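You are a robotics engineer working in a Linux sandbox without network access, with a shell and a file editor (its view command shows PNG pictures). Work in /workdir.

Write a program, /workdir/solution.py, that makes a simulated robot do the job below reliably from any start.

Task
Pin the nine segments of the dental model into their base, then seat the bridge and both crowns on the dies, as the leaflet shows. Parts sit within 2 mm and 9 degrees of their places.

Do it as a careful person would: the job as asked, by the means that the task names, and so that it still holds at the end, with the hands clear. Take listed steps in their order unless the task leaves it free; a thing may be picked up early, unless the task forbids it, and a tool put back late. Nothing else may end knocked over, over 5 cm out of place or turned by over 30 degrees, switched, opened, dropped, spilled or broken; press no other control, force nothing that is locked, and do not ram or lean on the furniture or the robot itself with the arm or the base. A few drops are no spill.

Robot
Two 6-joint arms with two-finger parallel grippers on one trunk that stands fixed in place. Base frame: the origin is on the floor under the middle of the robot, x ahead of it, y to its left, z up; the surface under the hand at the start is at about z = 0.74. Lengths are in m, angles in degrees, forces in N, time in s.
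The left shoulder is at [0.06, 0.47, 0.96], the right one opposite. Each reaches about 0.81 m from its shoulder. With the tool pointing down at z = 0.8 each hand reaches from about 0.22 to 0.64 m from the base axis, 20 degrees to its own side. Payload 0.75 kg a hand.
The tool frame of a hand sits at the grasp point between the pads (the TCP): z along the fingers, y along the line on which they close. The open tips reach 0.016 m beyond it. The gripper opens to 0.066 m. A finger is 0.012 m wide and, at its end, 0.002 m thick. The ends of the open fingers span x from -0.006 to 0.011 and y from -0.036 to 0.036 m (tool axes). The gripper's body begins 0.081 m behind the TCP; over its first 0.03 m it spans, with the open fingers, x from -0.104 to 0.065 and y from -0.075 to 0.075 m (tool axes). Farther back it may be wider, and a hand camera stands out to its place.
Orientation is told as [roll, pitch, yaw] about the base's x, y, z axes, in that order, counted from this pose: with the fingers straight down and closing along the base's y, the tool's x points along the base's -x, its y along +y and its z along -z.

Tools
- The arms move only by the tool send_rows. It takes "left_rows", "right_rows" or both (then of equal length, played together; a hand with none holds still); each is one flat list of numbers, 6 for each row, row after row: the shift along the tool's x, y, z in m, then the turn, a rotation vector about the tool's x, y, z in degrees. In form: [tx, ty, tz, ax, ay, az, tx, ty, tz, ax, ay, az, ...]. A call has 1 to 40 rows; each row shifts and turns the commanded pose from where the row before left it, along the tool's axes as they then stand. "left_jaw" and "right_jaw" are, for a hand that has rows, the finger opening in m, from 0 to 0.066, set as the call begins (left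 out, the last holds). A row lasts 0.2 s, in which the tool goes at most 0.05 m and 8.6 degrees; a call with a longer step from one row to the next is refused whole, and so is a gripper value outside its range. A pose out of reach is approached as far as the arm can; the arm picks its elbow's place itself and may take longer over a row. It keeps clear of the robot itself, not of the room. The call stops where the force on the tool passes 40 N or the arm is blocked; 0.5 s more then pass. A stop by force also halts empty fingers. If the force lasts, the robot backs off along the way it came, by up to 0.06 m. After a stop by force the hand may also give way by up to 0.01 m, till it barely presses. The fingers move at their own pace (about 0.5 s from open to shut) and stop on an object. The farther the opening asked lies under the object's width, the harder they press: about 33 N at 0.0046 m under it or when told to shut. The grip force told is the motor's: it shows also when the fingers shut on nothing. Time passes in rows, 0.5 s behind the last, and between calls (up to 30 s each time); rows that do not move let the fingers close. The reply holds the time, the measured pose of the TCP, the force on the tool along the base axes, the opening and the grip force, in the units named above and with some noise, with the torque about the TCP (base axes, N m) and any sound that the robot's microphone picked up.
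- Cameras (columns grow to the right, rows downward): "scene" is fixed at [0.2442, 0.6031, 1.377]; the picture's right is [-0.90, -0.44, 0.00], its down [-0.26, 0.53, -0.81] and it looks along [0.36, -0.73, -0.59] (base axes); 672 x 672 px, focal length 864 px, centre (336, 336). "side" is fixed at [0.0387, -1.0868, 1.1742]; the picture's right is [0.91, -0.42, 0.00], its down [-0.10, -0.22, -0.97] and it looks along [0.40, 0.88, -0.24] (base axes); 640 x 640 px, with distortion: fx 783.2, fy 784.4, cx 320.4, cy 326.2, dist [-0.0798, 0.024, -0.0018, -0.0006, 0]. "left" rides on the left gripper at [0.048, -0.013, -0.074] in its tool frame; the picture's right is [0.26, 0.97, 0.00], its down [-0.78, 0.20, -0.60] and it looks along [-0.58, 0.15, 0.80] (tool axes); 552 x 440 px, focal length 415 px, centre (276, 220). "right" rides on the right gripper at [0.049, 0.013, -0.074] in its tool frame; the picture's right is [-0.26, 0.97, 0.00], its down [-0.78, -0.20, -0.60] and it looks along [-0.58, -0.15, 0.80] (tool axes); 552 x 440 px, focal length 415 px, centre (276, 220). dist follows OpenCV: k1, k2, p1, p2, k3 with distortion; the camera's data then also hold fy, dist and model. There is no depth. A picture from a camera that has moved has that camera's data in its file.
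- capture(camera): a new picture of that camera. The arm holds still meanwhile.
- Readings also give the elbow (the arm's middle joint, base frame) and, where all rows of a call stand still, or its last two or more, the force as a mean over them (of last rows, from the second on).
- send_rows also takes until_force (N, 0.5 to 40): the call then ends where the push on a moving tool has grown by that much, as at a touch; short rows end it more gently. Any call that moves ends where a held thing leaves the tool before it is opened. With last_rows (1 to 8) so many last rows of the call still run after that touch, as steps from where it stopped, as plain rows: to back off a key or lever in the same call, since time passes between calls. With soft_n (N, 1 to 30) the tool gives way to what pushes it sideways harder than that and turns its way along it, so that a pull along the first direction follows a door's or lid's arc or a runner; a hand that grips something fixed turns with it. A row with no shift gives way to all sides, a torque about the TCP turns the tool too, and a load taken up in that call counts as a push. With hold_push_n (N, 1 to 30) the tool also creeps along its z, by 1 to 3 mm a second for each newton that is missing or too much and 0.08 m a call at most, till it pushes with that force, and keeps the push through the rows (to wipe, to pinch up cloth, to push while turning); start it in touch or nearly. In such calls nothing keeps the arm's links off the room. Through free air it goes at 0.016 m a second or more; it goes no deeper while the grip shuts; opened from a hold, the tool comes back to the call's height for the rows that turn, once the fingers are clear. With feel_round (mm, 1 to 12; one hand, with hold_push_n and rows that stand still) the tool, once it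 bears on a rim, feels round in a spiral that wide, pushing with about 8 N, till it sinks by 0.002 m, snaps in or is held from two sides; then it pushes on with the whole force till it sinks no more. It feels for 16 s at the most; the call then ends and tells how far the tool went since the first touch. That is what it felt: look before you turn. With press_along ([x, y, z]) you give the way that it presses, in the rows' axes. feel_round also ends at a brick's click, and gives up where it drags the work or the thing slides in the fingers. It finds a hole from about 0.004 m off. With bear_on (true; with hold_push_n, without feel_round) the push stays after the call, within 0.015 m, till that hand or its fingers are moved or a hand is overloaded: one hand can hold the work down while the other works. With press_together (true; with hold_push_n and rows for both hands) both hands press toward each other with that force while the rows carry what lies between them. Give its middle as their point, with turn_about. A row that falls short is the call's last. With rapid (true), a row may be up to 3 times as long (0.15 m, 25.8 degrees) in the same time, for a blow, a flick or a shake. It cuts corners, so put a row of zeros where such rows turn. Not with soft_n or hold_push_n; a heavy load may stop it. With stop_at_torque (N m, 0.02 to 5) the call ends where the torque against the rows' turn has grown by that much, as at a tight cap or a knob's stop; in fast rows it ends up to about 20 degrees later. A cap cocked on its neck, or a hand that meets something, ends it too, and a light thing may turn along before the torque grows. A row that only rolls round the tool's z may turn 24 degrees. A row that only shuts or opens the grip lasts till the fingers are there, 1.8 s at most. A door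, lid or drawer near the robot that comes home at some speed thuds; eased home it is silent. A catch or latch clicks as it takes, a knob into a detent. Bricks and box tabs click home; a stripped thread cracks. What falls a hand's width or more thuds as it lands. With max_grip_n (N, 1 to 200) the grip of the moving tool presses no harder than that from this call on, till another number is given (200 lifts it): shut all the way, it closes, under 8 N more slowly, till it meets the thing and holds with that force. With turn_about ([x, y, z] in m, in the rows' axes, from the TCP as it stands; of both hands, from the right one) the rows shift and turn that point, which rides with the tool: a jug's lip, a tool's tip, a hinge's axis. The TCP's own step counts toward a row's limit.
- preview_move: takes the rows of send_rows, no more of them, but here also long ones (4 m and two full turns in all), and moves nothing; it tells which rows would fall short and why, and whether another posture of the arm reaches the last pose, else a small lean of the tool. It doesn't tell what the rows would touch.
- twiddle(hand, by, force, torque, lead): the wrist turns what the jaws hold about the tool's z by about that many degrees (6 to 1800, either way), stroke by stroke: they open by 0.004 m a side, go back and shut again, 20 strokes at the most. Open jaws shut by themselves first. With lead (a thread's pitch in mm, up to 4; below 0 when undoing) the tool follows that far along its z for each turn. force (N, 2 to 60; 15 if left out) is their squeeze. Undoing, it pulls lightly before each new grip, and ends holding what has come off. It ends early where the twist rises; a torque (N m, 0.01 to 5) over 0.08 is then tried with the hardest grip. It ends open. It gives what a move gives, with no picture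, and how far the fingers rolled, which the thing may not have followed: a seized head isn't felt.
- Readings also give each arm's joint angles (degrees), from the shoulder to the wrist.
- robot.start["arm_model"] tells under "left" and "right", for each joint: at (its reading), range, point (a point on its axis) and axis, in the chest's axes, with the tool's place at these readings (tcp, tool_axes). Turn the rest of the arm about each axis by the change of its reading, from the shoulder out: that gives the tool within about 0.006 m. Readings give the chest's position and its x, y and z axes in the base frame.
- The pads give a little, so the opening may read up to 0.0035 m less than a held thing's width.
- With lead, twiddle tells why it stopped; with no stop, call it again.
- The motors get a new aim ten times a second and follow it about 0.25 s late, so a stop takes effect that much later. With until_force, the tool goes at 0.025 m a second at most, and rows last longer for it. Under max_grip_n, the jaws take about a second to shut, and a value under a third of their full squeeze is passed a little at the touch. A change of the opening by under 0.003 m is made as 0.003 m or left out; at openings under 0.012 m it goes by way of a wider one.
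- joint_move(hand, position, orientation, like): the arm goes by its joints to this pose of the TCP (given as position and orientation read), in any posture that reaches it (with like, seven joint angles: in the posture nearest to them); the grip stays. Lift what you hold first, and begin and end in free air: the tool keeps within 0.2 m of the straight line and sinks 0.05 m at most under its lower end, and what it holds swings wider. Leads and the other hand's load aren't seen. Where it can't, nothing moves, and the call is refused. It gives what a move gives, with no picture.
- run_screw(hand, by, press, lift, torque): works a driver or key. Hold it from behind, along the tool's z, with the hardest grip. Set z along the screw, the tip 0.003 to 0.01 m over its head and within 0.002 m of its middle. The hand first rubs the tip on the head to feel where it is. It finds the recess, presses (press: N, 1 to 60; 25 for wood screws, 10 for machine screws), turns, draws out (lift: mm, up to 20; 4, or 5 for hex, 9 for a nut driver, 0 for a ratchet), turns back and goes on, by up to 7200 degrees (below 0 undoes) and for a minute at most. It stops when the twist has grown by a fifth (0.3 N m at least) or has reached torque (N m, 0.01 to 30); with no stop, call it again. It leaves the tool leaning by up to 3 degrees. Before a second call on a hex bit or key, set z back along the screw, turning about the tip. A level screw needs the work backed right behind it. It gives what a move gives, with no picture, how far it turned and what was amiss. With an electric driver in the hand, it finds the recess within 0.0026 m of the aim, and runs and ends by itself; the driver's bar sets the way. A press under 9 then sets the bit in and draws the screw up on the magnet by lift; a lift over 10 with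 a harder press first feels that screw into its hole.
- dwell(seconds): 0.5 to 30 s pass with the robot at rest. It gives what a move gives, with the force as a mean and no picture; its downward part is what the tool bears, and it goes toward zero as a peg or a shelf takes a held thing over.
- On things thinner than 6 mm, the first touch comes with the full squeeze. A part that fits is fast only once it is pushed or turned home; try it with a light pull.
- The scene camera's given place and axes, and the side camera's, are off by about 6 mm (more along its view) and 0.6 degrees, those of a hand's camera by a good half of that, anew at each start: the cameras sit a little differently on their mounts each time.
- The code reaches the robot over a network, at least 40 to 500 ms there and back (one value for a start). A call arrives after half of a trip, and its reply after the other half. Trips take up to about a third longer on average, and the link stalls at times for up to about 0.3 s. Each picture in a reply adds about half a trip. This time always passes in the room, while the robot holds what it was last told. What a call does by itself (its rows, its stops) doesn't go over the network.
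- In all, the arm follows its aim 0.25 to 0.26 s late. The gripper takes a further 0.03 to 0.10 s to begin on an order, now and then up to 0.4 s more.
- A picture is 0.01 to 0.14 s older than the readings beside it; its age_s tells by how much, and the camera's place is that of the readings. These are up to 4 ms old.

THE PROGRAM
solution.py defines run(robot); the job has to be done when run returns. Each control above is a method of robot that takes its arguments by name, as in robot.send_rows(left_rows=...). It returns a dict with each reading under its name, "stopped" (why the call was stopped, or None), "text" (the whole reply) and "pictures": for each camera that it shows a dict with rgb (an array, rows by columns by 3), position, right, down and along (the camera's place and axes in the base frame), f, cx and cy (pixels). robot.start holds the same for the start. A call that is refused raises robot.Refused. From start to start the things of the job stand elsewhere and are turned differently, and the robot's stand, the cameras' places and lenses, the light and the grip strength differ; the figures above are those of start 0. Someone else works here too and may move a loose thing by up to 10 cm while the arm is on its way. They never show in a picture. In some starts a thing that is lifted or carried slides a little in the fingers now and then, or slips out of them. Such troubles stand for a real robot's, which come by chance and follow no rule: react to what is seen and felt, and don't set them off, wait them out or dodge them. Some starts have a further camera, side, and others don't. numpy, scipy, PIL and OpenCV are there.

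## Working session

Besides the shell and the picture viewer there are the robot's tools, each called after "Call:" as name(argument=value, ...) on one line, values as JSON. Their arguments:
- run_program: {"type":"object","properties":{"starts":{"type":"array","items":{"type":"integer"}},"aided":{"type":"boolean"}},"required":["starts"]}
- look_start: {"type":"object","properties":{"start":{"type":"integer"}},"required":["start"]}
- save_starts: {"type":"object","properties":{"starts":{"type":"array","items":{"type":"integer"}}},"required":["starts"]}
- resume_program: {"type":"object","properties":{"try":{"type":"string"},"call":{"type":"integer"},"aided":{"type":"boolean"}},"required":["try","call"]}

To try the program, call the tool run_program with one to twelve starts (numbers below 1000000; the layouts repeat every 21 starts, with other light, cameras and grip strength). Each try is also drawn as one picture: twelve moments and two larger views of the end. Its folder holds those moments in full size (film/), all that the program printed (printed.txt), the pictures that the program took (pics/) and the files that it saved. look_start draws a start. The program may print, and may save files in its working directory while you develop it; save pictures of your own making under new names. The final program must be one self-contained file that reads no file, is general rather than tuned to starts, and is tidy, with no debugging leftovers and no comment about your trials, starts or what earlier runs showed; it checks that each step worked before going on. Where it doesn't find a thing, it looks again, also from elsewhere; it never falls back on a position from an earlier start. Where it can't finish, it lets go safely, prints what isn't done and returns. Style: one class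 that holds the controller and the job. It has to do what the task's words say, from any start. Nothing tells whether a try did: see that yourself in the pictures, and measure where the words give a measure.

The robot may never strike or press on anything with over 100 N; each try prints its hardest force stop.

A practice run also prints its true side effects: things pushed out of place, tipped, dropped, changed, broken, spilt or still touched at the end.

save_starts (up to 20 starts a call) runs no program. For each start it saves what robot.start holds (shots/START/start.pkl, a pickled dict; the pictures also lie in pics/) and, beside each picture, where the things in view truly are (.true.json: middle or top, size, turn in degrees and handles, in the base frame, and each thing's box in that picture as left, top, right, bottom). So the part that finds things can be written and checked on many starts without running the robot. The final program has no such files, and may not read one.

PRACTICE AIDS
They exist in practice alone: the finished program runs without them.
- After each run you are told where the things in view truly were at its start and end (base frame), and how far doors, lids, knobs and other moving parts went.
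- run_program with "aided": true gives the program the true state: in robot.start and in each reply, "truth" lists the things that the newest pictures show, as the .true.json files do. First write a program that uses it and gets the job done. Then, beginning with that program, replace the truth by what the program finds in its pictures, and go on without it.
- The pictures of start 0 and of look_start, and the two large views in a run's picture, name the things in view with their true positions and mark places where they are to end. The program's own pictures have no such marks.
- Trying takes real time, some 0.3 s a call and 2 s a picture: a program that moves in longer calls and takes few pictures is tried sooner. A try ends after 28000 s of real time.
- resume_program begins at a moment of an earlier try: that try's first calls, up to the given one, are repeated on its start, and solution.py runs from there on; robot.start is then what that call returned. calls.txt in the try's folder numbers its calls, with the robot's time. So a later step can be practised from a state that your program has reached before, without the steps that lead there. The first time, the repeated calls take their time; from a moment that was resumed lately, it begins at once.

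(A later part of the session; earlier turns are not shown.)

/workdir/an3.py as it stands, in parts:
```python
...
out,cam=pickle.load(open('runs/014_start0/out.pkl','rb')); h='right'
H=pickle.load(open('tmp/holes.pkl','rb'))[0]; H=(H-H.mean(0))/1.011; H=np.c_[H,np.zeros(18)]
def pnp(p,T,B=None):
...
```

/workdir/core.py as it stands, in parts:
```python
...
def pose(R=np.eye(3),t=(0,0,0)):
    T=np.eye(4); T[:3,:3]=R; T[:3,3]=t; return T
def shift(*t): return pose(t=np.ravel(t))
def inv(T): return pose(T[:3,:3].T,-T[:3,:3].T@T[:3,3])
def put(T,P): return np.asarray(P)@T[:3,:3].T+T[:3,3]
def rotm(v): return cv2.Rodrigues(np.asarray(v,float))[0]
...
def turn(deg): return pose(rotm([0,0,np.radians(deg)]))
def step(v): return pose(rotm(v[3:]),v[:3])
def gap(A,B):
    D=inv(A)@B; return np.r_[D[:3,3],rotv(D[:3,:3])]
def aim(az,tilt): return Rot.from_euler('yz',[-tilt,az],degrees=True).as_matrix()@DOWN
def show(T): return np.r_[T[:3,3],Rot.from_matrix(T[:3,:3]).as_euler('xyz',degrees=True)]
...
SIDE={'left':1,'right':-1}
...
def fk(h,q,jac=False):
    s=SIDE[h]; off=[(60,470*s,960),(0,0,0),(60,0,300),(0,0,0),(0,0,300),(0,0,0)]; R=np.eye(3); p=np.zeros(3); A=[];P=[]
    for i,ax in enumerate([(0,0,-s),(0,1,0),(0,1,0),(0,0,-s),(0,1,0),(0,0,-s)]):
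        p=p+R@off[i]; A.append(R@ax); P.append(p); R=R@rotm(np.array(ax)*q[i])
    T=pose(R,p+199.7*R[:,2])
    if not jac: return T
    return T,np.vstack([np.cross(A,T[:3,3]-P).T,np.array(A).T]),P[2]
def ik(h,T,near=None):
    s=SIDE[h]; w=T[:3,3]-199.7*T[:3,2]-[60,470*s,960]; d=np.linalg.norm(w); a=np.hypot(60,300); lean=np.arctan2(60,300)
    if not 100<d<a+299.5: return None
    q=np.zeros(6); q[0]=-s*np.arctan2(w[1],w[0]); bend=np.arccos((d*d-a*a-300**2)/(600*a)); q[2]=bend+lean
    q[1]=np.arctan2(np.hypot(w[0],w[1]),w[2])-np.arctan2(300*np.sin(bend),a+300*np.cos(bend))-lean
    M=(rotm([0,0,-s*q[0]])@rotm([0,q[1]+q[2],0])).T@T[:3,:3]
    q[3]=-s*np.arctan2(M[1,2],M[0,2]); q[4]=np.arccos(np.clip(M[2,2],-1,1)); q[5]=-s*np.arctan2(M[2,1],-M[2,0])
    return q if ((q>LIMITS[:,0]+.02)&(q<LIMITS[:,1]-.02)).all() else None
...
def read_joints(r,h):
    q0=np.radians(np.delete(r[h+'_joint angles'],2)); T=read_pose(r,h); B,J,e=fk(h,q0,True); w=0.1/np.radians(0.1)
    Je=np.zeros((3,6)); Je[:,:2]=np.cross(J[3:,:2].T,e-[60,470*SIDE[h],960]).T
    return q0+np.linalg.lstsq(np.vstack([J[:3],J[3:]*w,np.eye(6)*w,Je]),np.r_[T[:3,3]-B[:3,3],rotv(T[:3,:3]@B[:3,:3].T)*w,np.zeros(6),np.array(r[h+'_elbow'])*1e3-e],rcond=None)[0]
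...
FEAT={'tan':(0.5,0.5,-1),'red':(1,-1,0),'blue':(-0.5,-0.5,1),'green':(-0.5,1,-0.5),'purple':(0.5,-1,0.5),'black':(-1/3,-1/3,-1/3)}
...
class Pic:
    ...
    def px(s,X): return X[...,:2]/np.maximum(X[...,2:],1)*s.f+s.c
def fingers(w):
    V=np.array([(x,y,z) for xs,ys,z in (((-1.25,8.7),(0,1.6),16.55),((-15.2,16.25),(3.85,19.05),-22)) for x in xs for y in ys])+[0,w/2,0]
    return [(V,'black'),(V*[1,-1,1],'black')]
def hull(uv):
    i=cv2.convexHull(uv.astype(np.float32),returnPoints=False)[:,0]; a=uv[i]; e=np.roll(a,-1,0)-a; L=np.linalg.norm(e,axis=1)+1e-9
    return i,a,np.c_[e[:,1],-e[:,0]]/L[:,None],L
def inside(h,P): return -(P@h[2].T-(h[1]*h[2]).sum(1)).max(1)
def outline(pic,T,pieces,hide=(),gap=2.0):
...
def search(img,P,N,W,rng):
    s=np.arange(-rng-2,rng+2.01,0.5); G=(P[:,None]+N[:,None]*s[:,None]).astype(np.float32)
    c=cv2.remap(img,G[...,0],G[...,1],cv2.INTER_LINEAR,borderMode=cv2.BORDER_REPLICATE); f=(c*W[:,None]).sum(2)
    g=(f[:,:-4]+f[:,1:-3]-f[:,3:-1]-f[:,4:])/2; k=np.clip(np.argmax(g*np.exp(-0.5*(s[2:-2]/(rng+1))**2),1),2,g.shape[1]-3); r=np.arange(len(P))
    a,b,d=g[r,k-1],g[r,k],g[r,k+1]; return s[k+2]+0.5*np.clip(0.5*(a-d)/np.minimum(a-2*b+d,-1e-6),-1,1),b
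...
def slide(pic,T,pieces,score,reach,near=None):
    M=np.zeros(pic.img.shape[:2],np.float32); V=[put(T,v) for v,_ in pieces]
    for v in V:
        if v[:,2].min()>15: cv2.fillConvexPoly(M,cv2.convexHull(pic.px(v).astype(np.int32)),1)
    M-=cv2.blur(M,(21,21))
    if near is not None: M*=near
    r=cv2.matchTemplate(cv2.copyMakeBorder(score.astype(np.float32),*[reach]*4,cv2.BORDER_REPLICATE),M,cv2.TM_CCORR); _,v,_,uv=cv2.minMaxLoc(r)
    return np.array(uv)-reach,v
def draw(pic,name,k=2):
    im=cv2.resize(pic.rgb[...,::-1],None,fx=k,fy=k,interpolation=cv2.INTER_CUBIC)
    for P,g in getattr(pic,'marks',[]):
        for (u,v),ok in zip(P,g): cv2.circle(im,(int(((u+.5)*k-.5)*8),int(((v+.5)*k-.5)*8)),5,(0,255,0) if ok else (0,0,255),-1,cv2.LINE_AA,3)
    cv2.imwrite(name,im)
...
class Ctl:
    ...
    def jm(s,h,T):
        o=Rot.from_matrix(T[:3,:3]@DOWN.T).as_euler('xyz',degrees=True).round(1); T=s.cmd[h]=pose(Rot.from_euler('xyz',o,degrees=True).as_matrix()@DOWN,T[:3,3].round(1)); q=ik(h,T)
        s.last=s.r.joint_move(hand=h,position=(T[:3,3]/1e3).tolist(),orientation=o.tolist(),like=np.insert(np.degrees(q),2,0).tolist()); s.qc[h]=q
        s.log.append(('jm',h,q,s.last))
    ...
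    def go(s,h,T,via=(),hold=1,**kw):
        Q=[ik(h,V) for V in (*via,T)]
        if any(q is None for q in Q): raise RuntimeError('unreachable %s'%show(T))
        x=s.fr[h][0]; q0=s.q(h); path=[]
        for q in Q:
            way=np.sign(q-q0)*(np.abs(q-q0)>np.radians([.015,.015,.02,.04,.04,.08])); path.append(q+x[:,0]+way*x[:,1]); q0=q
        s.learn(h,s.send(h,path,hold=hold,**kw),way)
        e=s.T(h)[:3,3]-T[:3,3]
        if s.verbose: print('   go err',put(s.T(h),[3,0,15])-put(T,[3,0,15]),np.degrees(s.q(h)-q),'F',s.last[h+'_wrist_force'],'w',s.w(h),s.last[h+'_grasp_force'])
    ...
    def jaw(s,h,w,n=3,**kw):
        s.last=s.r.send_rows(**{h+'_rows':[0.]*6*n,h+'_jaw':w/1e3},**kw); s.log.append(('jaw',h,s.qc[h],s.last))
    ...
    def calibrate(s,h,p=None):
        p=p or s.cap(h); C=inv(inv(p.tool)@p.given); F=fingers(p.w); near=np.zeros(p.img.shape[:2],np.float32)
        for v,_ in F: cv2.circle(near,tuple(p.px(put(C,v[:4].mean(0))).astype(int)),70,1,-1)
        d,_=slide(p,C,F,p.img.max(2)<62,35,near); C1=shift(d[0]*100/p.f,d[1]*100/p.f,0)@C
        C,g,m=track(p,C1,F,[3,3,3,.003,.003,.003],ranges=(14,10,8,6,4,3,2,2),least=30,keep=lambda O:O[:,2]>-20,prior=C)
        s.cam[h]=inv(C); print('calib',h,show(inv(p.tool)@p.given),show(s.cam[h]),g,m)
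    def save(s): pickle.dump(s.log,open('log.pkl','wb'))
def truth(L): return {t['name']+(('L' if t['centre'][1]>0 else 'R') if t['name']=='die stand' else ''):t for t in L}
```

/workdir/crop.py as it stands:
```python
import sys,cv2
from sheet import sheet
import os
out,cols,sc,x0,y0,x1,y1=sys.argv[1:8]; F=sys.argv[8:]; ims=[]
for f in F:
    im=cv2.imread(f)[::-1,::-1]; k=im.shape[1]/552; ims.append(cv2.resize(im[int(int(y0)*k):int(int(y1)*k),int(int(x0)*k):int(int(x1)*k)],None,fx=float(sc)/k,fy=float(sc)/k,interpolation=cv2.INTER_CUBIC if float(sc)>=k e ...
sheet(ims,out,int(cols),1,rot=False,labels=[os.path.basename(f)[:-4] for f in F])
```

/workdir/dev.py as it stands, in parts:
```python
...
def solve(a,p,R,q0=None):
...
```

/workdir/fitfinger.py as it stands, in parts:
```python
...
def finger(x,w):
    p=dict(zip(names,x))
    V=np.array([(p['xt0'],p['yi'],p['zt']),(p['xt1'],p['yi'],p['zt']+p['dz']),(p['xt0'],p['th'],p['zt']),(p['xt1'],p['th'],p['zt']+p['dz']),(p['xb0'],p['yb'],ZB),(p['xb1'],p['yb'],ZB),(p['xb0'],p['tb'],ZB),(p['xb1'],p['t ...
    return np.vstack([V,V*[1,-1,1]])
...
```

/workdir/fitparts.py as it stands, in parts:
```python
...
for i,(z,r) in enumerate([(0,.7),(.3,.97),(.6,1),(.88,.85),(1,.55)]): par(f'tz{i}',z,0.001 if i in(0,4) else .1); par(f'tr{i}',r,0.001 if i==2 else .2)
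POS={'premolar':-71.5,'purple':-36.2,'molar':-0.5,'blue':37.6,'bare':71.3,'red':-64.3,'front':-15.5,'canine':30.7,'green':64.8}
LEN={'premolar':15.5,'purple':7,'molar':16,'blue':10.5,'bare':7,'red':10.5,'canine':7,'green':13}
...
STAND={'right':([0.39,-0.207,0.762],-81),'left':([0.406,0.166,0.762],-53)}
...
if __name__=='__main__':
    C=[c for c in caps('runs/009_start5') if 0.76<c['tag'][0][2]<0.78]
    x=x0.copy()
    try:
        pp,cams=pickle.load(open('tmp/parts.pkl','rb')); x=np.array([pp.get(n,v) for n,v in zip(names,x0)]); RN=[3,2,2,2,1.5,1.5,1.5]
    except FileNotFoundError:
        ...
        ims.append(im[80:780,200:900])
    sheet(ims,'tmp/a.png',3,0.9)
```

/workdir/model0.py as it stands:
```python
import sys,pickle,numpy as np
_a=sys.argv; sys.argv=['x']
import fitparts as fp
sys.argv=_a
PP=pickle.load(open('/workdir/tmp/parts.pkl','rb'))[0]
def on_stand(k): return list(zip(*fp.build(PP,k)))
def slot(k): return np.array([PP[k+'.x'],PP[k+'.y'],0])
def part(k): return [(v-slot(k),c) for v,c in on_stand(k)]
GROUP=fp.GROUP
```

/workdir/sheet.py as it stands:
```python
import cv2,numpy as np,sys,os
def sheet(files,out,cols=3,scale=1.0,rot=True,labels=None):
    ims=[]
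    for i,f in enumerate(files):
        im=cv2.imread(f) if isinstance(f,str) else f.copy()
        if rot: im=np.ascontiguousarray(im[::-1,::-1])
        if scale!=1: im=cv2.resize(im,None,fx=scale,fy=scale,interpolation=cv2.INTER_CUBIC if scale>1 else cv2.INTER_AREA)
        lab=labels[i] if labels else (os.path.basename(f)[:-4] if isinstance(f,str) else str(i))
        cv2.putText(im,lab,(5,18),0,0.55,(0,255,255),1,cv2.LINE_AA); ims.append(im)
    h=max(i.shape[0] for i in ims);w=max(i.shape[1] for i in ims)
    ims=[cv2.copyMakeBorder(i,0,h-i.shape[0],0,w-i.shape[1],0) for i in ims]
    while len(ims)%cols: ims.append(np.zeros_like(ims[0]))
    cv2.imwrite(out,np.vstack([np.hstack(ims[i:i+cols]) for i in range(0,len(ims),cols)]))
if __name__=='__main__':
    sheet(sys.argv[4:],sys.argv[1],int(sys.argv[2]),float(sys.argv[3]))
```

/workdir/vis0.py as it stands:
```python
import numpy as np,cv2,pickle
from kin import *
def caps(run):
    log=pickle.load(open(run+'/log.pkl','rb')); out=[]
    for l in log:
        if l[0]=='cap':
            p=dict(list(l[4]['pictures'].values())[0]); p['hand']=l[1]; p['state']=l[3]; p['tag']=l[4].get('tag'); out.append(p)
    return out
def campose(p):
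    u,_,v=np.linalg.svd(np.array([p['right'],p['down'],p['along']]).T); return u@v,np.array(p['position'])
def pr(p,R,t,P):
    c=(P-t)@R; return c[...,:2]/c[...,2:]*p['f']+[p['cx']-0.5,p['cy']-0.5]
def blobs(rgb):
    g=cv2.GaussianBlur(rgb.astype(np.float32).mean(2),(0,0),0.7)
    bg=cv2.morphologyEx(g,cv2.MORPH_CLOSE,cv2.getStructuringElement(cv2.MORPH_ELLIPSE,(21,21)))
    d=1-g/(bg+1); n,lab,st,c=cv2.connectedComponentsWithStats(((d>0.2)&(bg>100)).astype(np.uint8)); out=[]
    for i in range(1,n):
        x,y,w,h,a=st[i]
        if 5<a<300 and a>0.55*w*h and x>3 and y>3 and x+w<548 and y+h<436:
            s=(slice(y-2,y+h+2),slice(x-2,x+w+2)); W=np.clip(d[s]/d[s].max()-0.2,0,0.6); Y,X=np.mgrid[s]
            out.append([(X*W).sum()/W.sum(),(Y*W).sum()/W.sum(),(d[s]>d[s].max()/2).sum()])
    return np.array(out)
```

```bash
cd /workdir && cat > fitbase2.py <<'E'
from core import *
from vis0 import caps,blobs
from scipy.optimize import least_squares
import fitparts as fp
A=caps('runs/009_start5'); C=[c for c in A if 0.76<c['tag'][0][2]<0.78]; cams=pickle.load(open('tmp/parts.pkl','rb'))[1]
class R: start={}
h='right'; idx=[i for i,c in enumerate(C) if c['hand']==h]; ctl=Ctl(R)
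p=Pic(C[0]); p.tool=fk(h,read_joints(C[0]['state'],h)); p.w=66; ctl.calibrate(h,p)
o,yaw=fp.STAND[h]; S0=shift(np.array(o)*1e3)@turn(yaw); Qs=[read_joints(C[i]['state'],h) for i in idx]
B=A[29:33]; ids=[[18,16,17,15,11,14,8,7,4,3,13,12,10,9,6,5,2,1],[8,14,6,7,4,5,2,3,0,1,16,11,17,12,15,10,13,9],[13,17,10,9,4,6,2,3,0,1,16,14,15,12,11,8,7,5],[3,1,6,7,12,10,15,14,18,17,2,5,4,8,9,11,13,16]]
obs=[blobs(p['rgb'])[i][:,:2] for p,i in zip(B,ids)]; QB=[read_joints(p['state'],h) for p in B]; PB=[Pic(p) for p in B]
H0=pickle.load(open('tmp/holes.pkl','rb'))[0]
def camb(x,k): return fk(h,QB[k]+x[9:15])@step(x[52+6*k:58+6*k])@ctl.cam[h]@step(x[3:9])
def res(x):
    S=S0@step(np.r_[x[0],x[1],0,0,0,x[2]]); K=ctl.cam[h]@step(x[3:9]); r=[]
    for i,q in zip(idx,Qs):
        e=gap(inv(fk(h,q+x[9:15])@K)@S@shift(0,0,10),inv(pose(*cams[i]))@shift(0,0,10)); r.append(np.r_[e[:3],np.degrees(e[3:])]/[.3,.3,.3,.4,.4,.3])
    H=np.c_[H0+x[15:51].reshape(18,2),np.full(18,785+x[51])]
    for k in range(4): r+=[(PB[k].px(put(inv(camb(x,k)),H))-obs[k]).ravel()/0.1,x[52+6*k:58+6*k]/[.3,.3,.3,.003,.003,.003]]
    return np.r_[np.concatenate(r),x[:3]/[.4,.4,.006],x[3:9]/[.5,.5,.5,.003,.003,.003],x[9:15]/.05]
s=least_squares(res,np.zeros(76),loss='soft_l1',x_scale='jac'); x=s.x; H=H0+x[15:51].reshape(18,2); z=785+x[51]
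print('z',z,'off',np.degrees(x[9:15]),s.fun.std()); print(x[52:].reshape(4,6)*[1,1,1,57,57,57]); print(H.T); D=H[0::2]-H[1::2]; print(np.linalg.norm(D,axis=1),np.degrees(np.arctan2(D[:,1],D[:,0])))
ims=[]
for k in range(3):
    Y,X=np.mgrid[0:700,0:700]; W=np.stack([490+(699-Y)/6.,30-X/6.,np.full(X.shape,z)],-1); uv=PB[k].px(put(inv(camb(x,k)),W)).astype(np.float32)
    ims.append(cv2.remap(PB[k].rgb[...,::-1],uv[...,0],uv[...,1],cv2.INTER_CUBIC))
cv2.imwrite('tmp/a.png',np.hstack(ims[:2])); pickle.dump((H,z,ims,[camb(x,k) for k in range(4)]),open('tmp/base.pkl','wb'))
E
python fitbase2.py
```

```text
calib right [ 49.64  13.21 -73.54 -36.68   0.03 104.75] [ 47.33  16.53 -77.09 -36.87   0.16 104.98] 0.8338278931750742 0.05955475941300392
z 783.5439368021475 off [-1.73 -0.09 -0.1   4.47 -0.19 -0.55] 0.7137848458441586
[[-0.09  0.05 -0.06 -0.06  0.07 -0.02]
 [ 0.05 -0.02 -0.1  -0.01  0.07 -0.  ]
 [ 0.12  0.1  -0.05  0.02  0.12 -0.01]
 [-0.01  0.07  0.38  0.   -0.04 -0.04]]
[[522.04 527.28 525.51 529.83 541.06 534.57 549.83 551.29 562.51 563.02 532.42 535.71 539.93 542.37 549.5  551.05 560.06 567.91]
 [-20.2  -45.53 -11.68 -17.39  -7.69 -10.43  -1.44  -8.43   0.33  -6.8  -53.14 -46.78 -56.41 -49.66 -59.17 -52.18 -57.18 -57.72]]
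[25.87  7.16  7.04  7.14  7.15  7.16  7.18  7.17  7.87] [ 101.69  127.11   22.86  101.83   94.15 -117.41 -109.94 -102.52  176.1 ]
```

View /workdir/tmp/a.png

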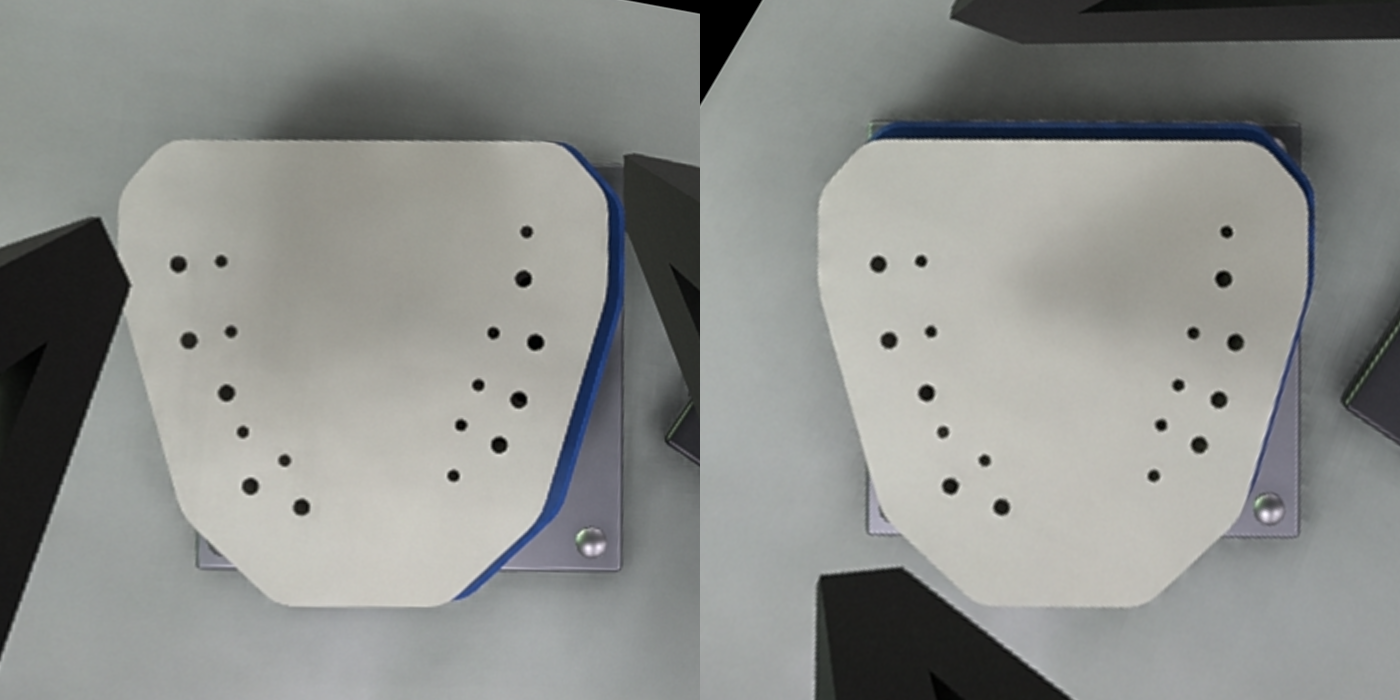

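```bash
cd /workdir
cat > lib.py <<'E'
from core import *
from model0 import part,slot,GROUP
ORDER=['front','canine','premolar','blue','green','purple','bare','red','molar']
_H=(pickle.load(open('/workdir/tmp/base.pkl','rb'))[0]-[545,-30.5])/1.012
HOLES=np.c_[_H,np.zeros(18)]
PAIR={k:HOLES[2*i:2*i+2] for i,k in enumerate(ORDER)}
HOME={k:('left stand' if k in GROUP['left'] else 'right stand') for k in ORDER}
PINS={k:np.array([[0,-3.54,0],[0,3.54,0]]) for k in ORDER}
PINS['premolar']=np.array([[-3.5,0,0],[3.5,0,0]]); PINS['molar']=np.array([[-3.9,0,0],[3.9,0,0]]); PINS['front']=np.array([[-11.4,2.0,0],[13.9,1.0,0]])
def seat(k):
    a,b=PINS[k],PAIR[k]; ang=lambda P:np.degrees(np.arctan2(*(P[1]-P[0])[1::-1]))
    return shift(b.mean(0))@turn(ang(b)-ang(a))@shift(-a.mean(0))
SLOT={'left':slice(0,6),'right':slice(6,12),'base':slice(12,16),'left stand':slice(16,20),'right stand':slice(20,24),'tile':slice(24,28)}
def spots(pic):
    g=cv2.GaussianBlur(pic.img.mean(2),(0,0),0.7)
    bg=cv2.morphologyEx(g,cv2.MORPH_CLOSE,cv2.getStructuringElement(cv2.MORPH_ELLIPSE,(17,17)))
    d=1-g/(bg+1); n,lab,st,c=cv2.connectedComponentsWithStats((d>0.2).astype(np.uint8)); out=[]
    for x,y,w,h,a in st[1:]:
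        if 4<a<300 and a>0.55*w*h and x>3 and y>3 and x+w<pic.size[0]-4 and y+h<pic.size[1]-4:
            s=(slice(y-2,y+h+2),slice(x-2,x+w+2)); W=np.clip(d[s]/d[s].max()-0.2,0,0.6); Y,X=np.mgrid[s]
            out.append([(X*W).sum()/W.sum(),(Y*W).sum()/W.sum(),bg[s].mean()])
    return np.array(out).reshape(-1,3)
def fit(pic,T,C,pieces=(),holes=None,hide=(),ranges=(6,4,3,2,2,2),least=14,prior=None):
    """T object->camera, C prior covariance in object frame. returns T, information, share of good samples"""
    T0=T if prior is None else prior; Ci=np.linalg.inv(C)
    if holes is not None:
        if not hasattr(pic,'spots'): pic.spots=spots(pic)
        B=pic.spots[pic.spots[:,2]>70,:2]; U=pic.px(put(T,holes)); ok=(U>6).all(1)&(U<pic.size-7).all(1)
        for v in [*hide,*[put(T,v) for v,_ in pieces]]: ok&=inside(hull(pic.px(v)),U)<-5
        holes=holes[ok] if len(B) and ok.any() else None
    for rng in ranges:
        parts=[]
        if len(pieces):
            X,P,N,W=outline(pic,T,pieces,hide)
            if len(X): o,g=search(pic.img,P,N,W,rng); parts.append((X,P,N,o,(g>least)/(1+(o/(0.3*rng+0.1))**2)**2/0.5**2,(g>least)&(np.abs(o)<1)))
        if holes is not None:
            X=put(T,holes); P=pic.px(X); D=B[np.linalg.norm(P[:,None]-B,axis=2).argmin(1)]-P; d=np.linalg.norm(D,axis=1)
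            for a in (0,1): parts.append((X,P,np.tile(np.eye(2)[a],(len(X),1)),D[:,a],1/(1+(d/(0.4*rng))**2)**2/0.15**2,d<1))
        if not parts: return T,np.zeros((6,6)),0,0
        X,P,N,o,w,good=map(np.concatenate,zip(*parts)); O=put(inv(T),X)
        Jc=pic.f/X[:,2:]*np.c_[N,-(N*X[:,:2]).sum(1)/X[:,2]]@T[:3,:3]; J=np.c_[Jc,np.cross(O,Jc)]
        A=J.T@(J*w[:,None]); T=T@step(np.linalg.solve(A+Ci,J.T@(w*o)+Ci@gap(T,T0)))
    pic.marks=getattr(pic,'marks',[])+[(P,good)]
    return T,A,good.mean(),good.sum()
def swing(pic,d): return pose(rotm([-d[1]/pic.f,d[0]/pic.f,0]))
class Job(Ctl):
    def __init__(s,robot):
        super().__init__(robot); s.x=np.zeros(28); s.x[12:]=[545,-30.5,783.5,0,0,0,762,0,0,0,762,0,0,0,746,0]
        s.P=np.diag(np.r_[np.tile(np.radians([1.5,1,1,3,3,1.5]),2),[10,10,3,.1],np.tile([5,5,.3,.03],3)]**2); s.seen={}
        s.where={k:HOME[k] for k in ORDER}; s.grip={}
    def tool(s,h,q=None,x=None): return fk(h,(s.q(h) if q is None else q)+(s.x if x is None else x)[SLOT[h]])
    def at(s,name,x=None):
        v=(s.x if x is None else x)[SLOT[name]]; return shift(v[:3])@turn(np.degrees(v[3]))
    def read(s,h,T):
        q=ik(h,T)
        if q is None: raise RuntimeError('unreachable %s'%show(T))
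        return fk(h,q-s.x[SLOT[h]])
    def move(s,h,T,via=(),**kw): s.go(h,s.read(h,T),via=[s.read(h,V) for V in via],**kw)
    def near(s,h,T,tol=0.4,n=4,at=(3,0,15),**kw):
        for i in range(n):
            s.move(h,T,**kw); kw.pop('via',None); e=put(s.tool(h),at)-put(T,at)
            if np.linalg.norm(e)<tol: break
        return e
    def cap(s,h,tag=None):
        p=super().cap(h,tag); p.q=s.q(h); p.tag=tag
        if h in s.cam: p.hide=[put(inv(s.cam[h]),v) for v,_ in fingers(p.w)]
        if h in s.seen: i=np.arange(28)[SLOT[h]]; s.P[i,i]+=np.radians([.03,.05,.05,.1,.1,.1])**2*np.abs(p.q-s.seen[h]).sum()
        s.seen[h]=p.q; return p
    def view(s,p,name,x=None): return inv(s.tool(p.hand,p.q,x)@s.cam[p.hand])@s.at(name,x)
    def linear(s,p,name,x):
        T=s.view(p,name,x); J=np.zeros((6,28))
        for i in np.r_[SLOT[p.hand],SLOT[name]]: y=x.copy(); y[i]+=1e-5; J[:,i]=gap(T,s.view(p,name,y))/1e-5
        K=inv(T)@inv(s.cam[p.hand]); G=np.zeros((6,6)); G[:3,:3]=G[3:,3:]=K[:3,:3]; G[:3,3:]=np.cross(K[:3,3],K[:3,:3].T).T
        return T,J,G@np.diag([.12,.12,.12,.0012,.0012,.0012])**2@G.T
    def update(s,p,name,Tm,A):
        x=s.x.copy()
        for i in range(3):
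            T,J,R=s.linear(p,name,x); K=s.P@J.T@np.linalg.inv(J@s.P@J.T+R+np.linalg.inv(A+np.eye(6)*1e-6)); x=s.x+K@(gap(T,Tm)+J@(x-s.x))
        s.x=x; s.P-=K@J@s.P; s.P=(s.P+s.P.T)/2
    def shape(s,name):
        return [(put(seat(k) if name=='base' else shift(slot(k)),v),c) for k in ORDER if s.where[k]==name for v,c in part(k)]
    def held(s,p):
        return [put(inv(s.cam[p.hand])@s.grip[k],v) for k in ORDER if s.where[k]==p.hand for v,_ in part(k)]
    def observe(s,p,name,wide=False):
        T0,J,R=s.linear(p,name,s.x); C=4*(J@s.P@J.T+R); M=s.shape(name); hide=p.hide+s.held(p); T=T0; holes=HOLES if name=='base' else None
        if wide and name=='base':
            B=spots(p); B=B[B[:,2]>90,:2]; L=[]
            for roll in (-6,-3,0,3,6):
                Tr=T0@turn(roll); U=p.px(put(Tr,HOLES))
                for d in (B[:,None]-U[::3]).reshape(-1,2): L.append((np.exp(-(np.linalg.norm((U+d)[:,None]-B,axis=2).min(1)/6)**2).sum(),swing(p,d)@Tr))
            L.sort(key=lambda l:-l[0]); T=max((fit(p,l[1],C,M,holes,hide,(20,14,10,6,4,3,2,2),prior=T0) for l in L[:8]),key=lambda r:r[3])[0]; p.marks=[]
        elif wide:
            d,_=slide(p,T,M,p.img@np.float32(FEAT['tan'])>35,70); T=fit(p,swing(p,d)@T,C,M,None,hide,(14,12,10,8,6),prior=T0)[0]; p.marks=[]
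        T,A,g,n=fit(p,T,C,M,holes,hide,prior=T0); e=gap(T0,T)
        if g>0.5: s.update(p,name,T,A)
        print(p.tag,name,'good %.2f %d'%(g,n),'innov',e[:3],np.degrees(e[3:]),'pose',s.x[SLOT[name]]*[1,1,1,57.3],'dq',np.degrees(s.x[SLOT[p.hand]])); return T,g
    def inhand(s,p,k,sd=(1,1,1,.07,.07,.07),hide=()):
        h=p.hand; T,A,g,n=fit(p,inv(s.cam[h])@s.grip[k],np.diag(sd)**2,[x for x in part(k) if x[1]=='tan'],None,p.hide+list(hide),ranges=(8,6,4,3,2,2,2))
        e=gap(s.grip[k],s.cam[h]@T); print(p.tag,k,'in hand %.2f %d'%(g,n),e[:3],np.degrees(e[3:]),'sd',np.sqrt(np.diag(np.linalg.inv(A+np.eye(6)*1e-6)))*[1,1,1,57,57,57]); return s.cam[h]@T,g
    def dump(s,name='state.pkl'): pickle.dump({k:v for k,v in s.__dict__.items() if k not in('r','log','last')},open(name,'wb'))
    def load(s,name): s.__dict__.update(pickle.load(open(name,'rb')))
    def begin(s,hands=SIDE):
        for h in SIDE: s.jm(h,pose(aim(0,0),[270,220*SIDE[h],900]))
        for t in s.r.start.get('truth',[]):
            if t['name'] in('die stand','mixing tile'):
                n='tile' if t['name'][0]=='m' else 'left stand' if t['centre'][1]>0 else 'right stand'; s.x[SLOT[n]][[0,1,3]]=t['centre'][0]*1e3,t['centre'][1]*1e3,np.radians(t['yaw'])
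        for h in hands:
            s.jaw(h,30); s.calibrate(h)
            for i,(az,tilt,up) in enumerate(((30,15,70),(75,25,45))):
                R=aim(-az*SIDE[h],tilt); T=pose(R,s.at('base')[:3,3]-R@[-22,0,up]); s.move(h,T,jaw=66); p=s.cap(h,f'base{h}{i}'); s.observe(p,'base',True); draw(p,f'd_{p.tag}.png',1)
            s.move(h,pose(aim(0,0),[270,220*SIDE[h],900]),via=[shift(0,0,40)@T])
E
cat > solution.py <<'E'
import sys; sys.path.insert(0,'/workdir')
from lib import *
def run(robot):
    c=Job(robot); h='right'; c.begin([h]); k='blue'; st=HOME[k]
    R=aim(200,33); G=pose(R,[0,0,15.8]-R@[8.0,0,16.5]); W=lambda z:shift(0,0,z)@c.at(st)@shift(slot(k))@G
    c.move(h,W(45),via=[W(90)],jaw=22); p=c.cap(h,'a'); c.observe(p,st,True); draw(p,'d_a.png')
    c.near(h,W(12),tol=1); c.observe(c.cap(h,'b'),st)
    print(c.near(h,W(0),n=6)); c.observe(c.cap(h,'c'),st); print('grip err',gap(W(0),c.tool(h)))
    c.grip[k]=inv(c.tool(h))@c.at(st)@shift(slot(k)); c.jaw(h,0,n=6,max_grip_n=20); c.where[k]=h; T0=c.tool(h)
    c.grip[k],g=c.inhand(c.cap(h,'e'),k)
    for z in (5,10,16,28):
        c.move(h,shift(0,0,z)@T0,pace=3); p=c.cap(h,f'g{z}'); c.grip[k],g=c.inhand(p,k); print(c.w(h),c.last[h+'_wrist_force'])
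    B=spots(p); T=inv(c.view(p,st)); D=np.c_[(B[:,:2]-p.c)/p.f,np.ones(len(B))]@T[:3,:3].T; X=T[:3,3]-D*T[2,3]/D[:,2:]-slot(k); print('stand holes',X[np.linalg.norm(X,axis=1)<12])
    V=lambda z:shift(0,0,z)@c.at('base')@seat(k)@inv(c.grip[k])
    c.move(h,V(40),via=[shift(0,0,80)@T0,V(70)]); p=c.cap(h,'h40'); c.grip[k],g=c.inhand(p,k); c.observe(p,'base'); draw(p,'d_h40.png')
    c.near(h,V(22),tol=1); p=c.cap(h,'h22'); c.grip[k],g=c.inhand(p,k); c.observe(p,'base'); draw(p,'d_h22.png')
    c.near(h,V(15),tol=1); p=c.cap(h,'h15'); c.grip[k],g=c.inhand(p,k); c.observe(p,'base'); draw(p,'d_h15.png')
    c.dump(); c.save()
E
```

```text
(no output)
```

Call:
run_program(starts=[0], aided=true)

```text
start 0: the program ran to its end; ended at 50 s after 42 calls; force stops 0; side effects: dm blue is still touched; dm blue does not stay where it was left; picture: runs/017_start0/film.png
truly, at the start (base frame, m): front teeth segment middle [0.59, 0.203, 0.768], turned -57.0 degrees; canine segment middle [0.613, 0.162, 0.768], turned -57.0 degrees; premolar segment middle [0.5, -0.177, 0.768], turned -85.0 degrees; blue die middle [0.51, -0.286, 0.767], turned -85.0 degrees; green die middle [0.632, 0.133, 0.767], turned -57.0 degrees; purple die middle [0.503, -0.212, 0.767], turned -85.0 degrees; bare ridge segment middle [0.513, -0.319, 0.763], turned -85.0 degrees; red die middle [0.561, 0.242, 0.767], turned -57.0 degrees; back molar segment middle [0.507, -0.248, 0.767], turned -85.0 degrees; gold crown middle [0.598, -0.21, 0.75], turned -87.0 degrees; white crown middle [0.603, -0.3, 0.75], turned -87.0 degrees; silver bridge middle [0.601, -0.255, 0.75], turned 3.0 degrees; die stand middle [0.507, -0.248, 0.751], turned -85.0 degrees; die stand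 middle [0.596, 0.187, 0.751], turned -57.0 degrees; mixing tile middle [0.6, -0.255, 0.743], turned -87.0 degrees
truly, at the end (base frame, m): front teeth segment middle [0.59, 0.203, 0.768], turned -57.0 degrees; canine segment middle [0.613, 0.162, 0.768], turned -57.0 degrees; premolar segment middle [0.5, -0.177, 0.768], turned -84.0 degrees; blue die middle [0.544, -0.006, 0.805], turned -167.0 degrees; green die middle [0.632, 0.133, 0.767], turned -57.0 degrees; purple die middle [0.504, -0.212, 0.767], turned -84.0 degrees; bare ridge segment middle [0.515, -0.319, 0.763], turned -84.0 degrees; red die middle [0.561, 0.242, 0.767], turned -57.0 degrees; back molar segment middle [0.508, -0.248, 0.767], turned -84.0 degrees; gold crown middle [0.598, -0.21, 0.75], turned -87.0 degrees; white crown middle [0.603, -0.3, 0.75], turned -87.0 degrees; silver bridge middle [0.601, -0.255, 0.75], turned 3.0 degrees; die stand middle [0.596, 0.187, 0.751], turned -57.0 degrees; die stand middle [0.508, -0.248, 0.751], turned -84.0 degrees; mixing tile middle [0.6, -0.255, 0.743], turned -87.0 degrees; leaflet middle [0.827, 0.007, 0.873], turned -89.0 degrees
calib right [ 48.25  13.64 -73.49 -36.6   -0.14 104.99] [ 50.2   12.58 -74.68 -36.54  -0.15 105.21] 0.9159420289855073 0.11300983279943466
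baseright0 base good 1.00 36 innov [-11.    -4.32   3.42] [ 4.11  4.68 -1.26] pose [543.97 -38.44 784.16   2.  ] dq [ 1.2   0.63  0.12 -6.31 -1.33 -0.44]
baseright1 base good 1.00 36 innov [ 1.47 -3.17 -1.06] [ 0.27 -0.85 -0.36] pose [543.1  -41.28 785.58   0.04] dq [ 1.49  0.15  0.38 -6.86 -0.9   1.97]
a right stand good 0.88 189 innov [10.25 -0.55 -2.77] [ 0.09 -0.23  0.13] pose [ 504.56 -253.2   761.95  -84.22] dq [ 2.05 -0.13  0.43 -6.72 -0.61  1.93]
b right stand good 0.92 270 innov [-0.4   0.25 -0.26] [-0.14 -0.13  0.04] pose [ 504.94 -253.09  761.93  -84.1 ] dq [ 2.   -0.1   0.37 -6.69 -0.56  1.76]
[0.57 0.05 0.78]
c right stand good 0.88 305 innov [-0.24  0.01 -0.08] [-0.24  0.26 -0.07] pose [ 504.8  -253.2   761.92  -84.15] dq [ 2.02 -0.23  0.55 -6.77 -0.71  1.77]
grip err [-0.3  -0.46 -0.91  0.    0.   -0.  ]
e blue in hand 0.88 91 [-0.08 -0.84  0.7 ] [-3.69 -1.54  1.16] sd [0.36 0.04 0.23 0.33 1.68 0.37]
g5 blue in hand 0.85 88 [-0.15 -0.09 -0.05] [-0.33  0.64 -0.5 ] sd [0.34 0.04 0.23 0.34 1.64 0.35]
5.1000000000000005 [6.2, 1.2, -3.2]
g10 blue in hand 0.84 87 [-0.03  0.37  0.08] [ 0.98  1.4  -0.61] sd [0.34 0.05 0.26 0.38 1.61 0.37]
5.1000000000000005 [5.5, 0.8, -3.1]
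g16 blue in hand 0.80 82 [0.02 0.04 0.01] [ 0.13 -0.01 -0.12] sd [0.36 0.05 0.3  0.42 1.59 0.38]
5.1000000000000005 [6.3, 0.5, -2.9]
g28 blue in hand 0.63 65 [-0.14 -0.08 -0.19] [-0.22 -0.28  0.34] sd [0.38 0.07 0.33 0.48 1.75 0.47]
5.1000000000000005 [2.4, 0.7, -2.4]
stand holes []
h40 blue in hand 0.80 81 [-0.86 -0.08 -0.7 ] [ 0.49  0.71 -0.89] sd [0.3  0.05 0.23 0.37 1.53 0.38]
h40 base good 1.00 6 innov [0.44 2.34 2.36] [ 0.45 -0.22  0.14] pose [538.19 -36.6  788.45   0.87] dq [ 1.99 -0.12  0.59 -6.87 -0.41  1.69]
h22 blue in hand 0.80 81 [-0.02 -0.04 -0.05] [-0.13 -0.15 -0.07] sd [0.31 0.05 0.23 0.37 1.58 0.38]
h22 base good 0.80 8 innov [-0.21 -0.02 -0.06] [0.02 0.02 0.05] pose [538.16 -36.63 788.46   0.87] dq [ 1.97 -0.13  0.6  -6.86 -0.43  1.68]
h15 blue in hand 0.79 79 [-0.18 -0.   -0.15] [ 0.3  -0.   -0.23] sd [0.31 0.05 0.23 0.37 1.57 0.39]
h15 base good 0.83 10 innov [0.13 0.42 0.19] [-0.17 -0.05 -0.02] pose [537.83 -36.45 788.39   0.85] dq [ 1.97 -0.18  0.72 -6.79 -0.47  1.69]
```

```bash
cd /workdir && python crop.py tmp/a.png 3 1.6 110 140 460 440 runs/017_start0/d_{baseright0,baseright1,a,h40,h22,h15}.png
```

```text
(no output)
```

View /workdir/tmp/a.png

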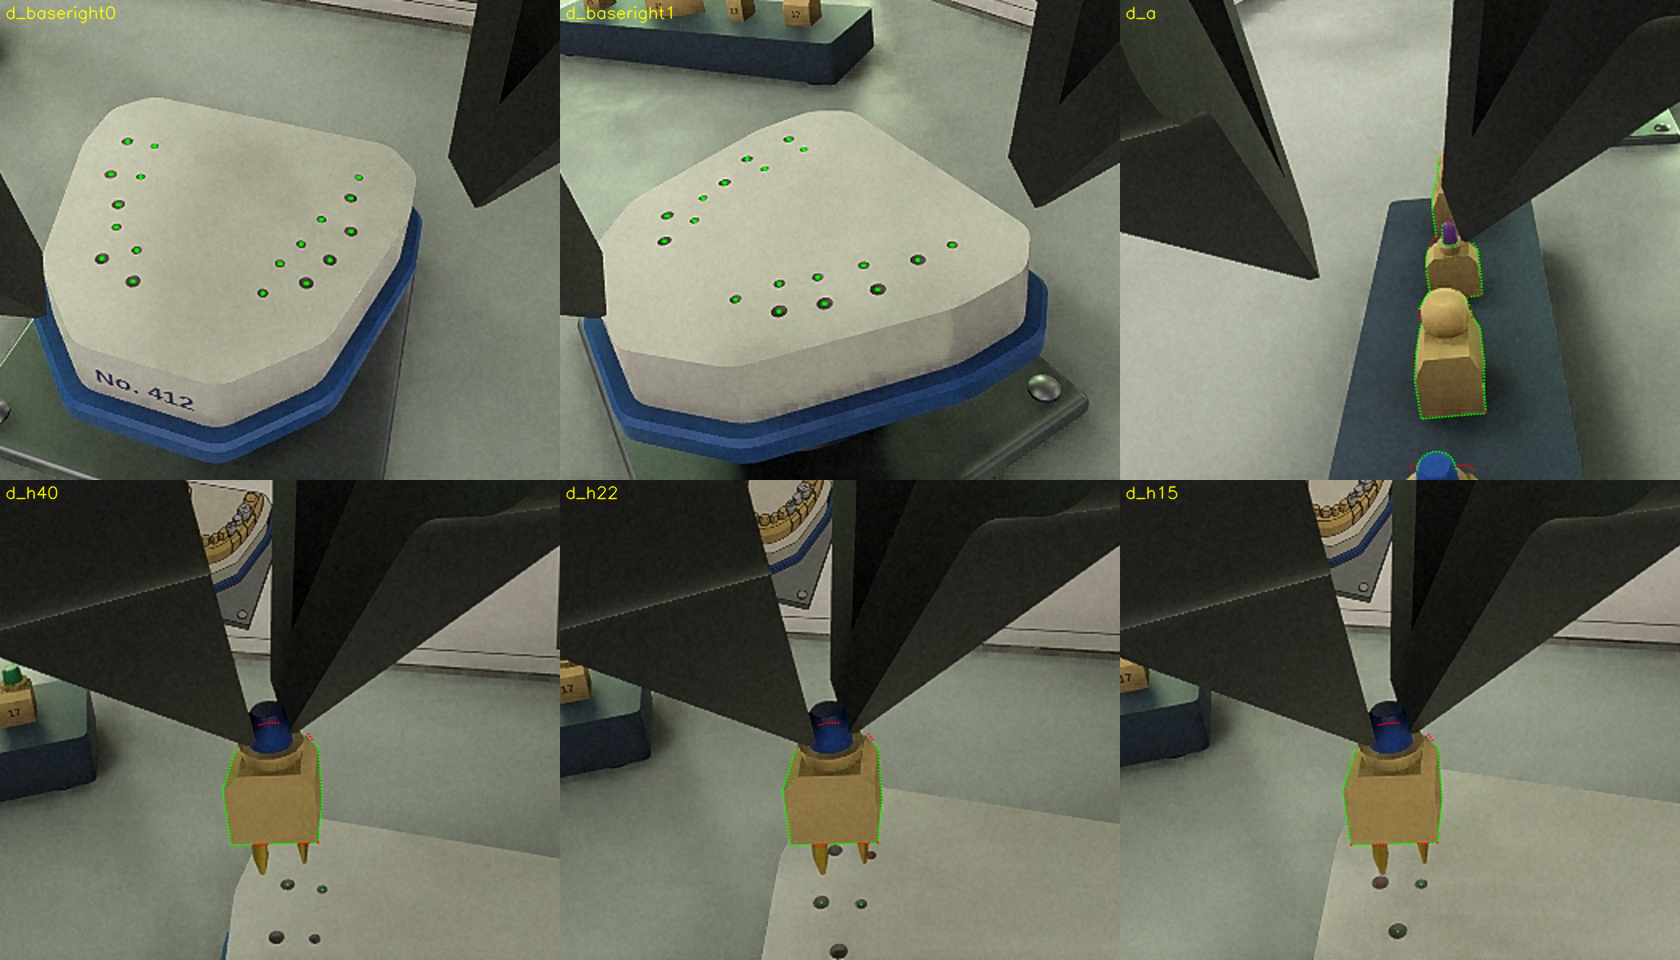

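```bash
cd /workdir && tail -3 runs/017_start0/calls.txt
cat >> lib.py <<'E'
def box(x,y,z): return np.array([(a,b,c) for a in x for b in y for c in z],float)
WAYS=np.random.RandomState(0).randn(600,3); WAYS/=np.linalg.norm(WAYS,axis=1)[:,None]
def hand_shape(w): return [box((-110,65),(-75,75),(-135,-81)),box((-45,45),(-45,45),(-240,-135)),np.vstack([box((-1,9),(-w/2-2,w/2+2),(16,)),box((-32,32),(-w/2-40,w/2+40),(-81,))]),box((30,70),(-35,35),(-81,-60))]
def apart(A,B): return min(((b@WAYS.T).min(0)-(a@WAYS.T).max(0)).max() for a in A for b in B)
def watch(s,h,target,az,tilt,dist,down=8):
    R=aim(az,tilt); K=s.cam[h]; return pose(R,target-R@put(K,dist*np.array([0,-np.sin(np.radians(down)),np.cos(np.radians(down))])))
E
python - <<'E'
import sys; sys.path.insert(0,'/workdir')
from lib import *
class R: start={}
c=Job(R); c.load('runs/017_start0/state.pkl'); c.cam['left']=np.diag([1,-1,1,1])@c.cam['right']@np.diag([-1,1,1,1])
V=shift(0,0,15)@c.at('base')@seat('blue')@inv(c.grip['blue']); t=put(c.at('base')@seat('blue'),[0,0,12])
for az in (-60,-90):
  for tilt in (25,35,45):
    for d in (170,200,230):
        T=watch(c,'left',t,az,tilt,d); C=T@c.cam['left']; e=C[:3,3]-t; q=ik('left',T)
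        print(az,tilt,d,'elev %.0f az %.0f'%(np.degrees(np.arcsin(e[2]/d)),np.degrees(np.arctan2(-e[1],-e[0]))),'clear %.0f'%apart([put(V,v) for v in hand_shape(7)],[put(T,v) for v in hand_shape(66)]),'low %.0f'%min(put(T,v)[:,2].min() for v in hand_shape(66)),q is not None)
E
```

```text
40 48.6 s capture
41 49.7 s send_rows
42 49.8 s capture
-60 25 170 elev 37 az -51 clear -78 low 838 True
-60 25 200 elev 37 az -51 clear -52 low 856 True
-60 25 230 elev 37 az -51 clear -25 low 874 True
-60 35 170 elev 27 az -52 clear -63 low 827 True
-60 35 200 elev 27 az -52 clear -38 low 841 True
-60 35 230 elev 27 az -52 clear -10 low 854 True
-60 45 170 elev 17 az -52 clear -33 low 816 True
-60 45 200 elev 17 az -52 clear -5 low 825 True
-60 45 230 elev 17 az -52 clear 23 low 833 True
-90 25 170 elev 37 az -81 clear -81 low 838 True
-90 25 200 elev 37 az -81 clear -53 low 856 True
-90 25 230 elev 37 az -81 clear -26 low 874 True
-90 35 170 elev 27 az -82 clear -66 low 827 True
-90 35 200 elev 27 az -82 clear -37 low 841 True
-90 35 230 elev 27 az -82 clear -7 low 854 True
-90 45 170 elev 17 az -82 clear -37 low 816 True
-90 45 200 elev 17 az -82 clear -12 low 825 True
-90 45 230 elev 17 az -82 clear 18 low 833 True
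```

```bash
cd /workdir && python - <<'E'
import re
s=open('lib.py').read()
s=re.sub(r"def hand_shape.*\n","def hand_shape(w): return [box((-107,-20),(-24,24),(-135,-81)),box((-32,32),(-75,75),(-118,-81)),box((-35,35),(-35,35),(-240,-118)),np.vstack([box((-1,9),(-w/2-2,w/2+2),(16,)),box((-32,32),(-w/2-40,w/2+40),(-81,))]),box((30,68),(-32,32),(-100,-65))]\n",s)
open('lib.py','w').write(s)
import sys; sys.path.insert(0,'/workdir')
from lib import *
class R: start={}
c=Job(R); c.load('runs/017_start0/state.pkl'); c.cam['left']=np.diag([1,-1,1,1])@c.cam['right']@np.diag([-1,1,1,1])
V=shift(0,0,15)@c.at('base')@seat('blue')@inv(c.grip['blue']); t=put(c.at('base')@seat('blue'),[0,0,12])
for az in (-30,-60,-90):
  for tilt in (25,35,45):
    print(az,tilt,[(d,round(apart([put(V,v) for v in hand_shape(7)],[put(watch(c,'left',t,az,tilt,d),v) for v in hand_shape(66)]))) for d in (170,200,230,260)])
E
python - <<'E'
import cv2,numpy as np
a=cv2.imread('/workdir/shots/0/pics/000_side.png'); b=cv2.imread('/workdir/shots/0/pics/000_scene.png')[:640]
im=np.hstack([a,b]).astype(np.float32); cv2.imwrite('/workdir/tmp/a.png',((im/255)**0.55*255).astype(np.uint8))
E
```

```text
-30 25 [(170, -54), (200, -33), (230, -11), (260, 1)]
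-30 35 [(170, -34), (200, -12), (230, 8), (260, 29)]
-30 45 [(170, -17), (200, 9), (230, 31), (260, 54)]
-60 25 [(170, -37), (200, -15), (230, 11), (260, 40)]
-60 35 [(170, -7), (200, 13), (230, 37), (260, 63)]
-60 45 [(170, 0), (200, 19), (230, 46), (260, 73)]
-90 25 [(170, -44), (200, -23), (230, 6), (260, 35)]
-90 35 [(170, -18), (200, 7), (230, 35), (260, 64)]
-90 45 [(170, 7), (200, 35), (230, 64), (260, 94)]
```

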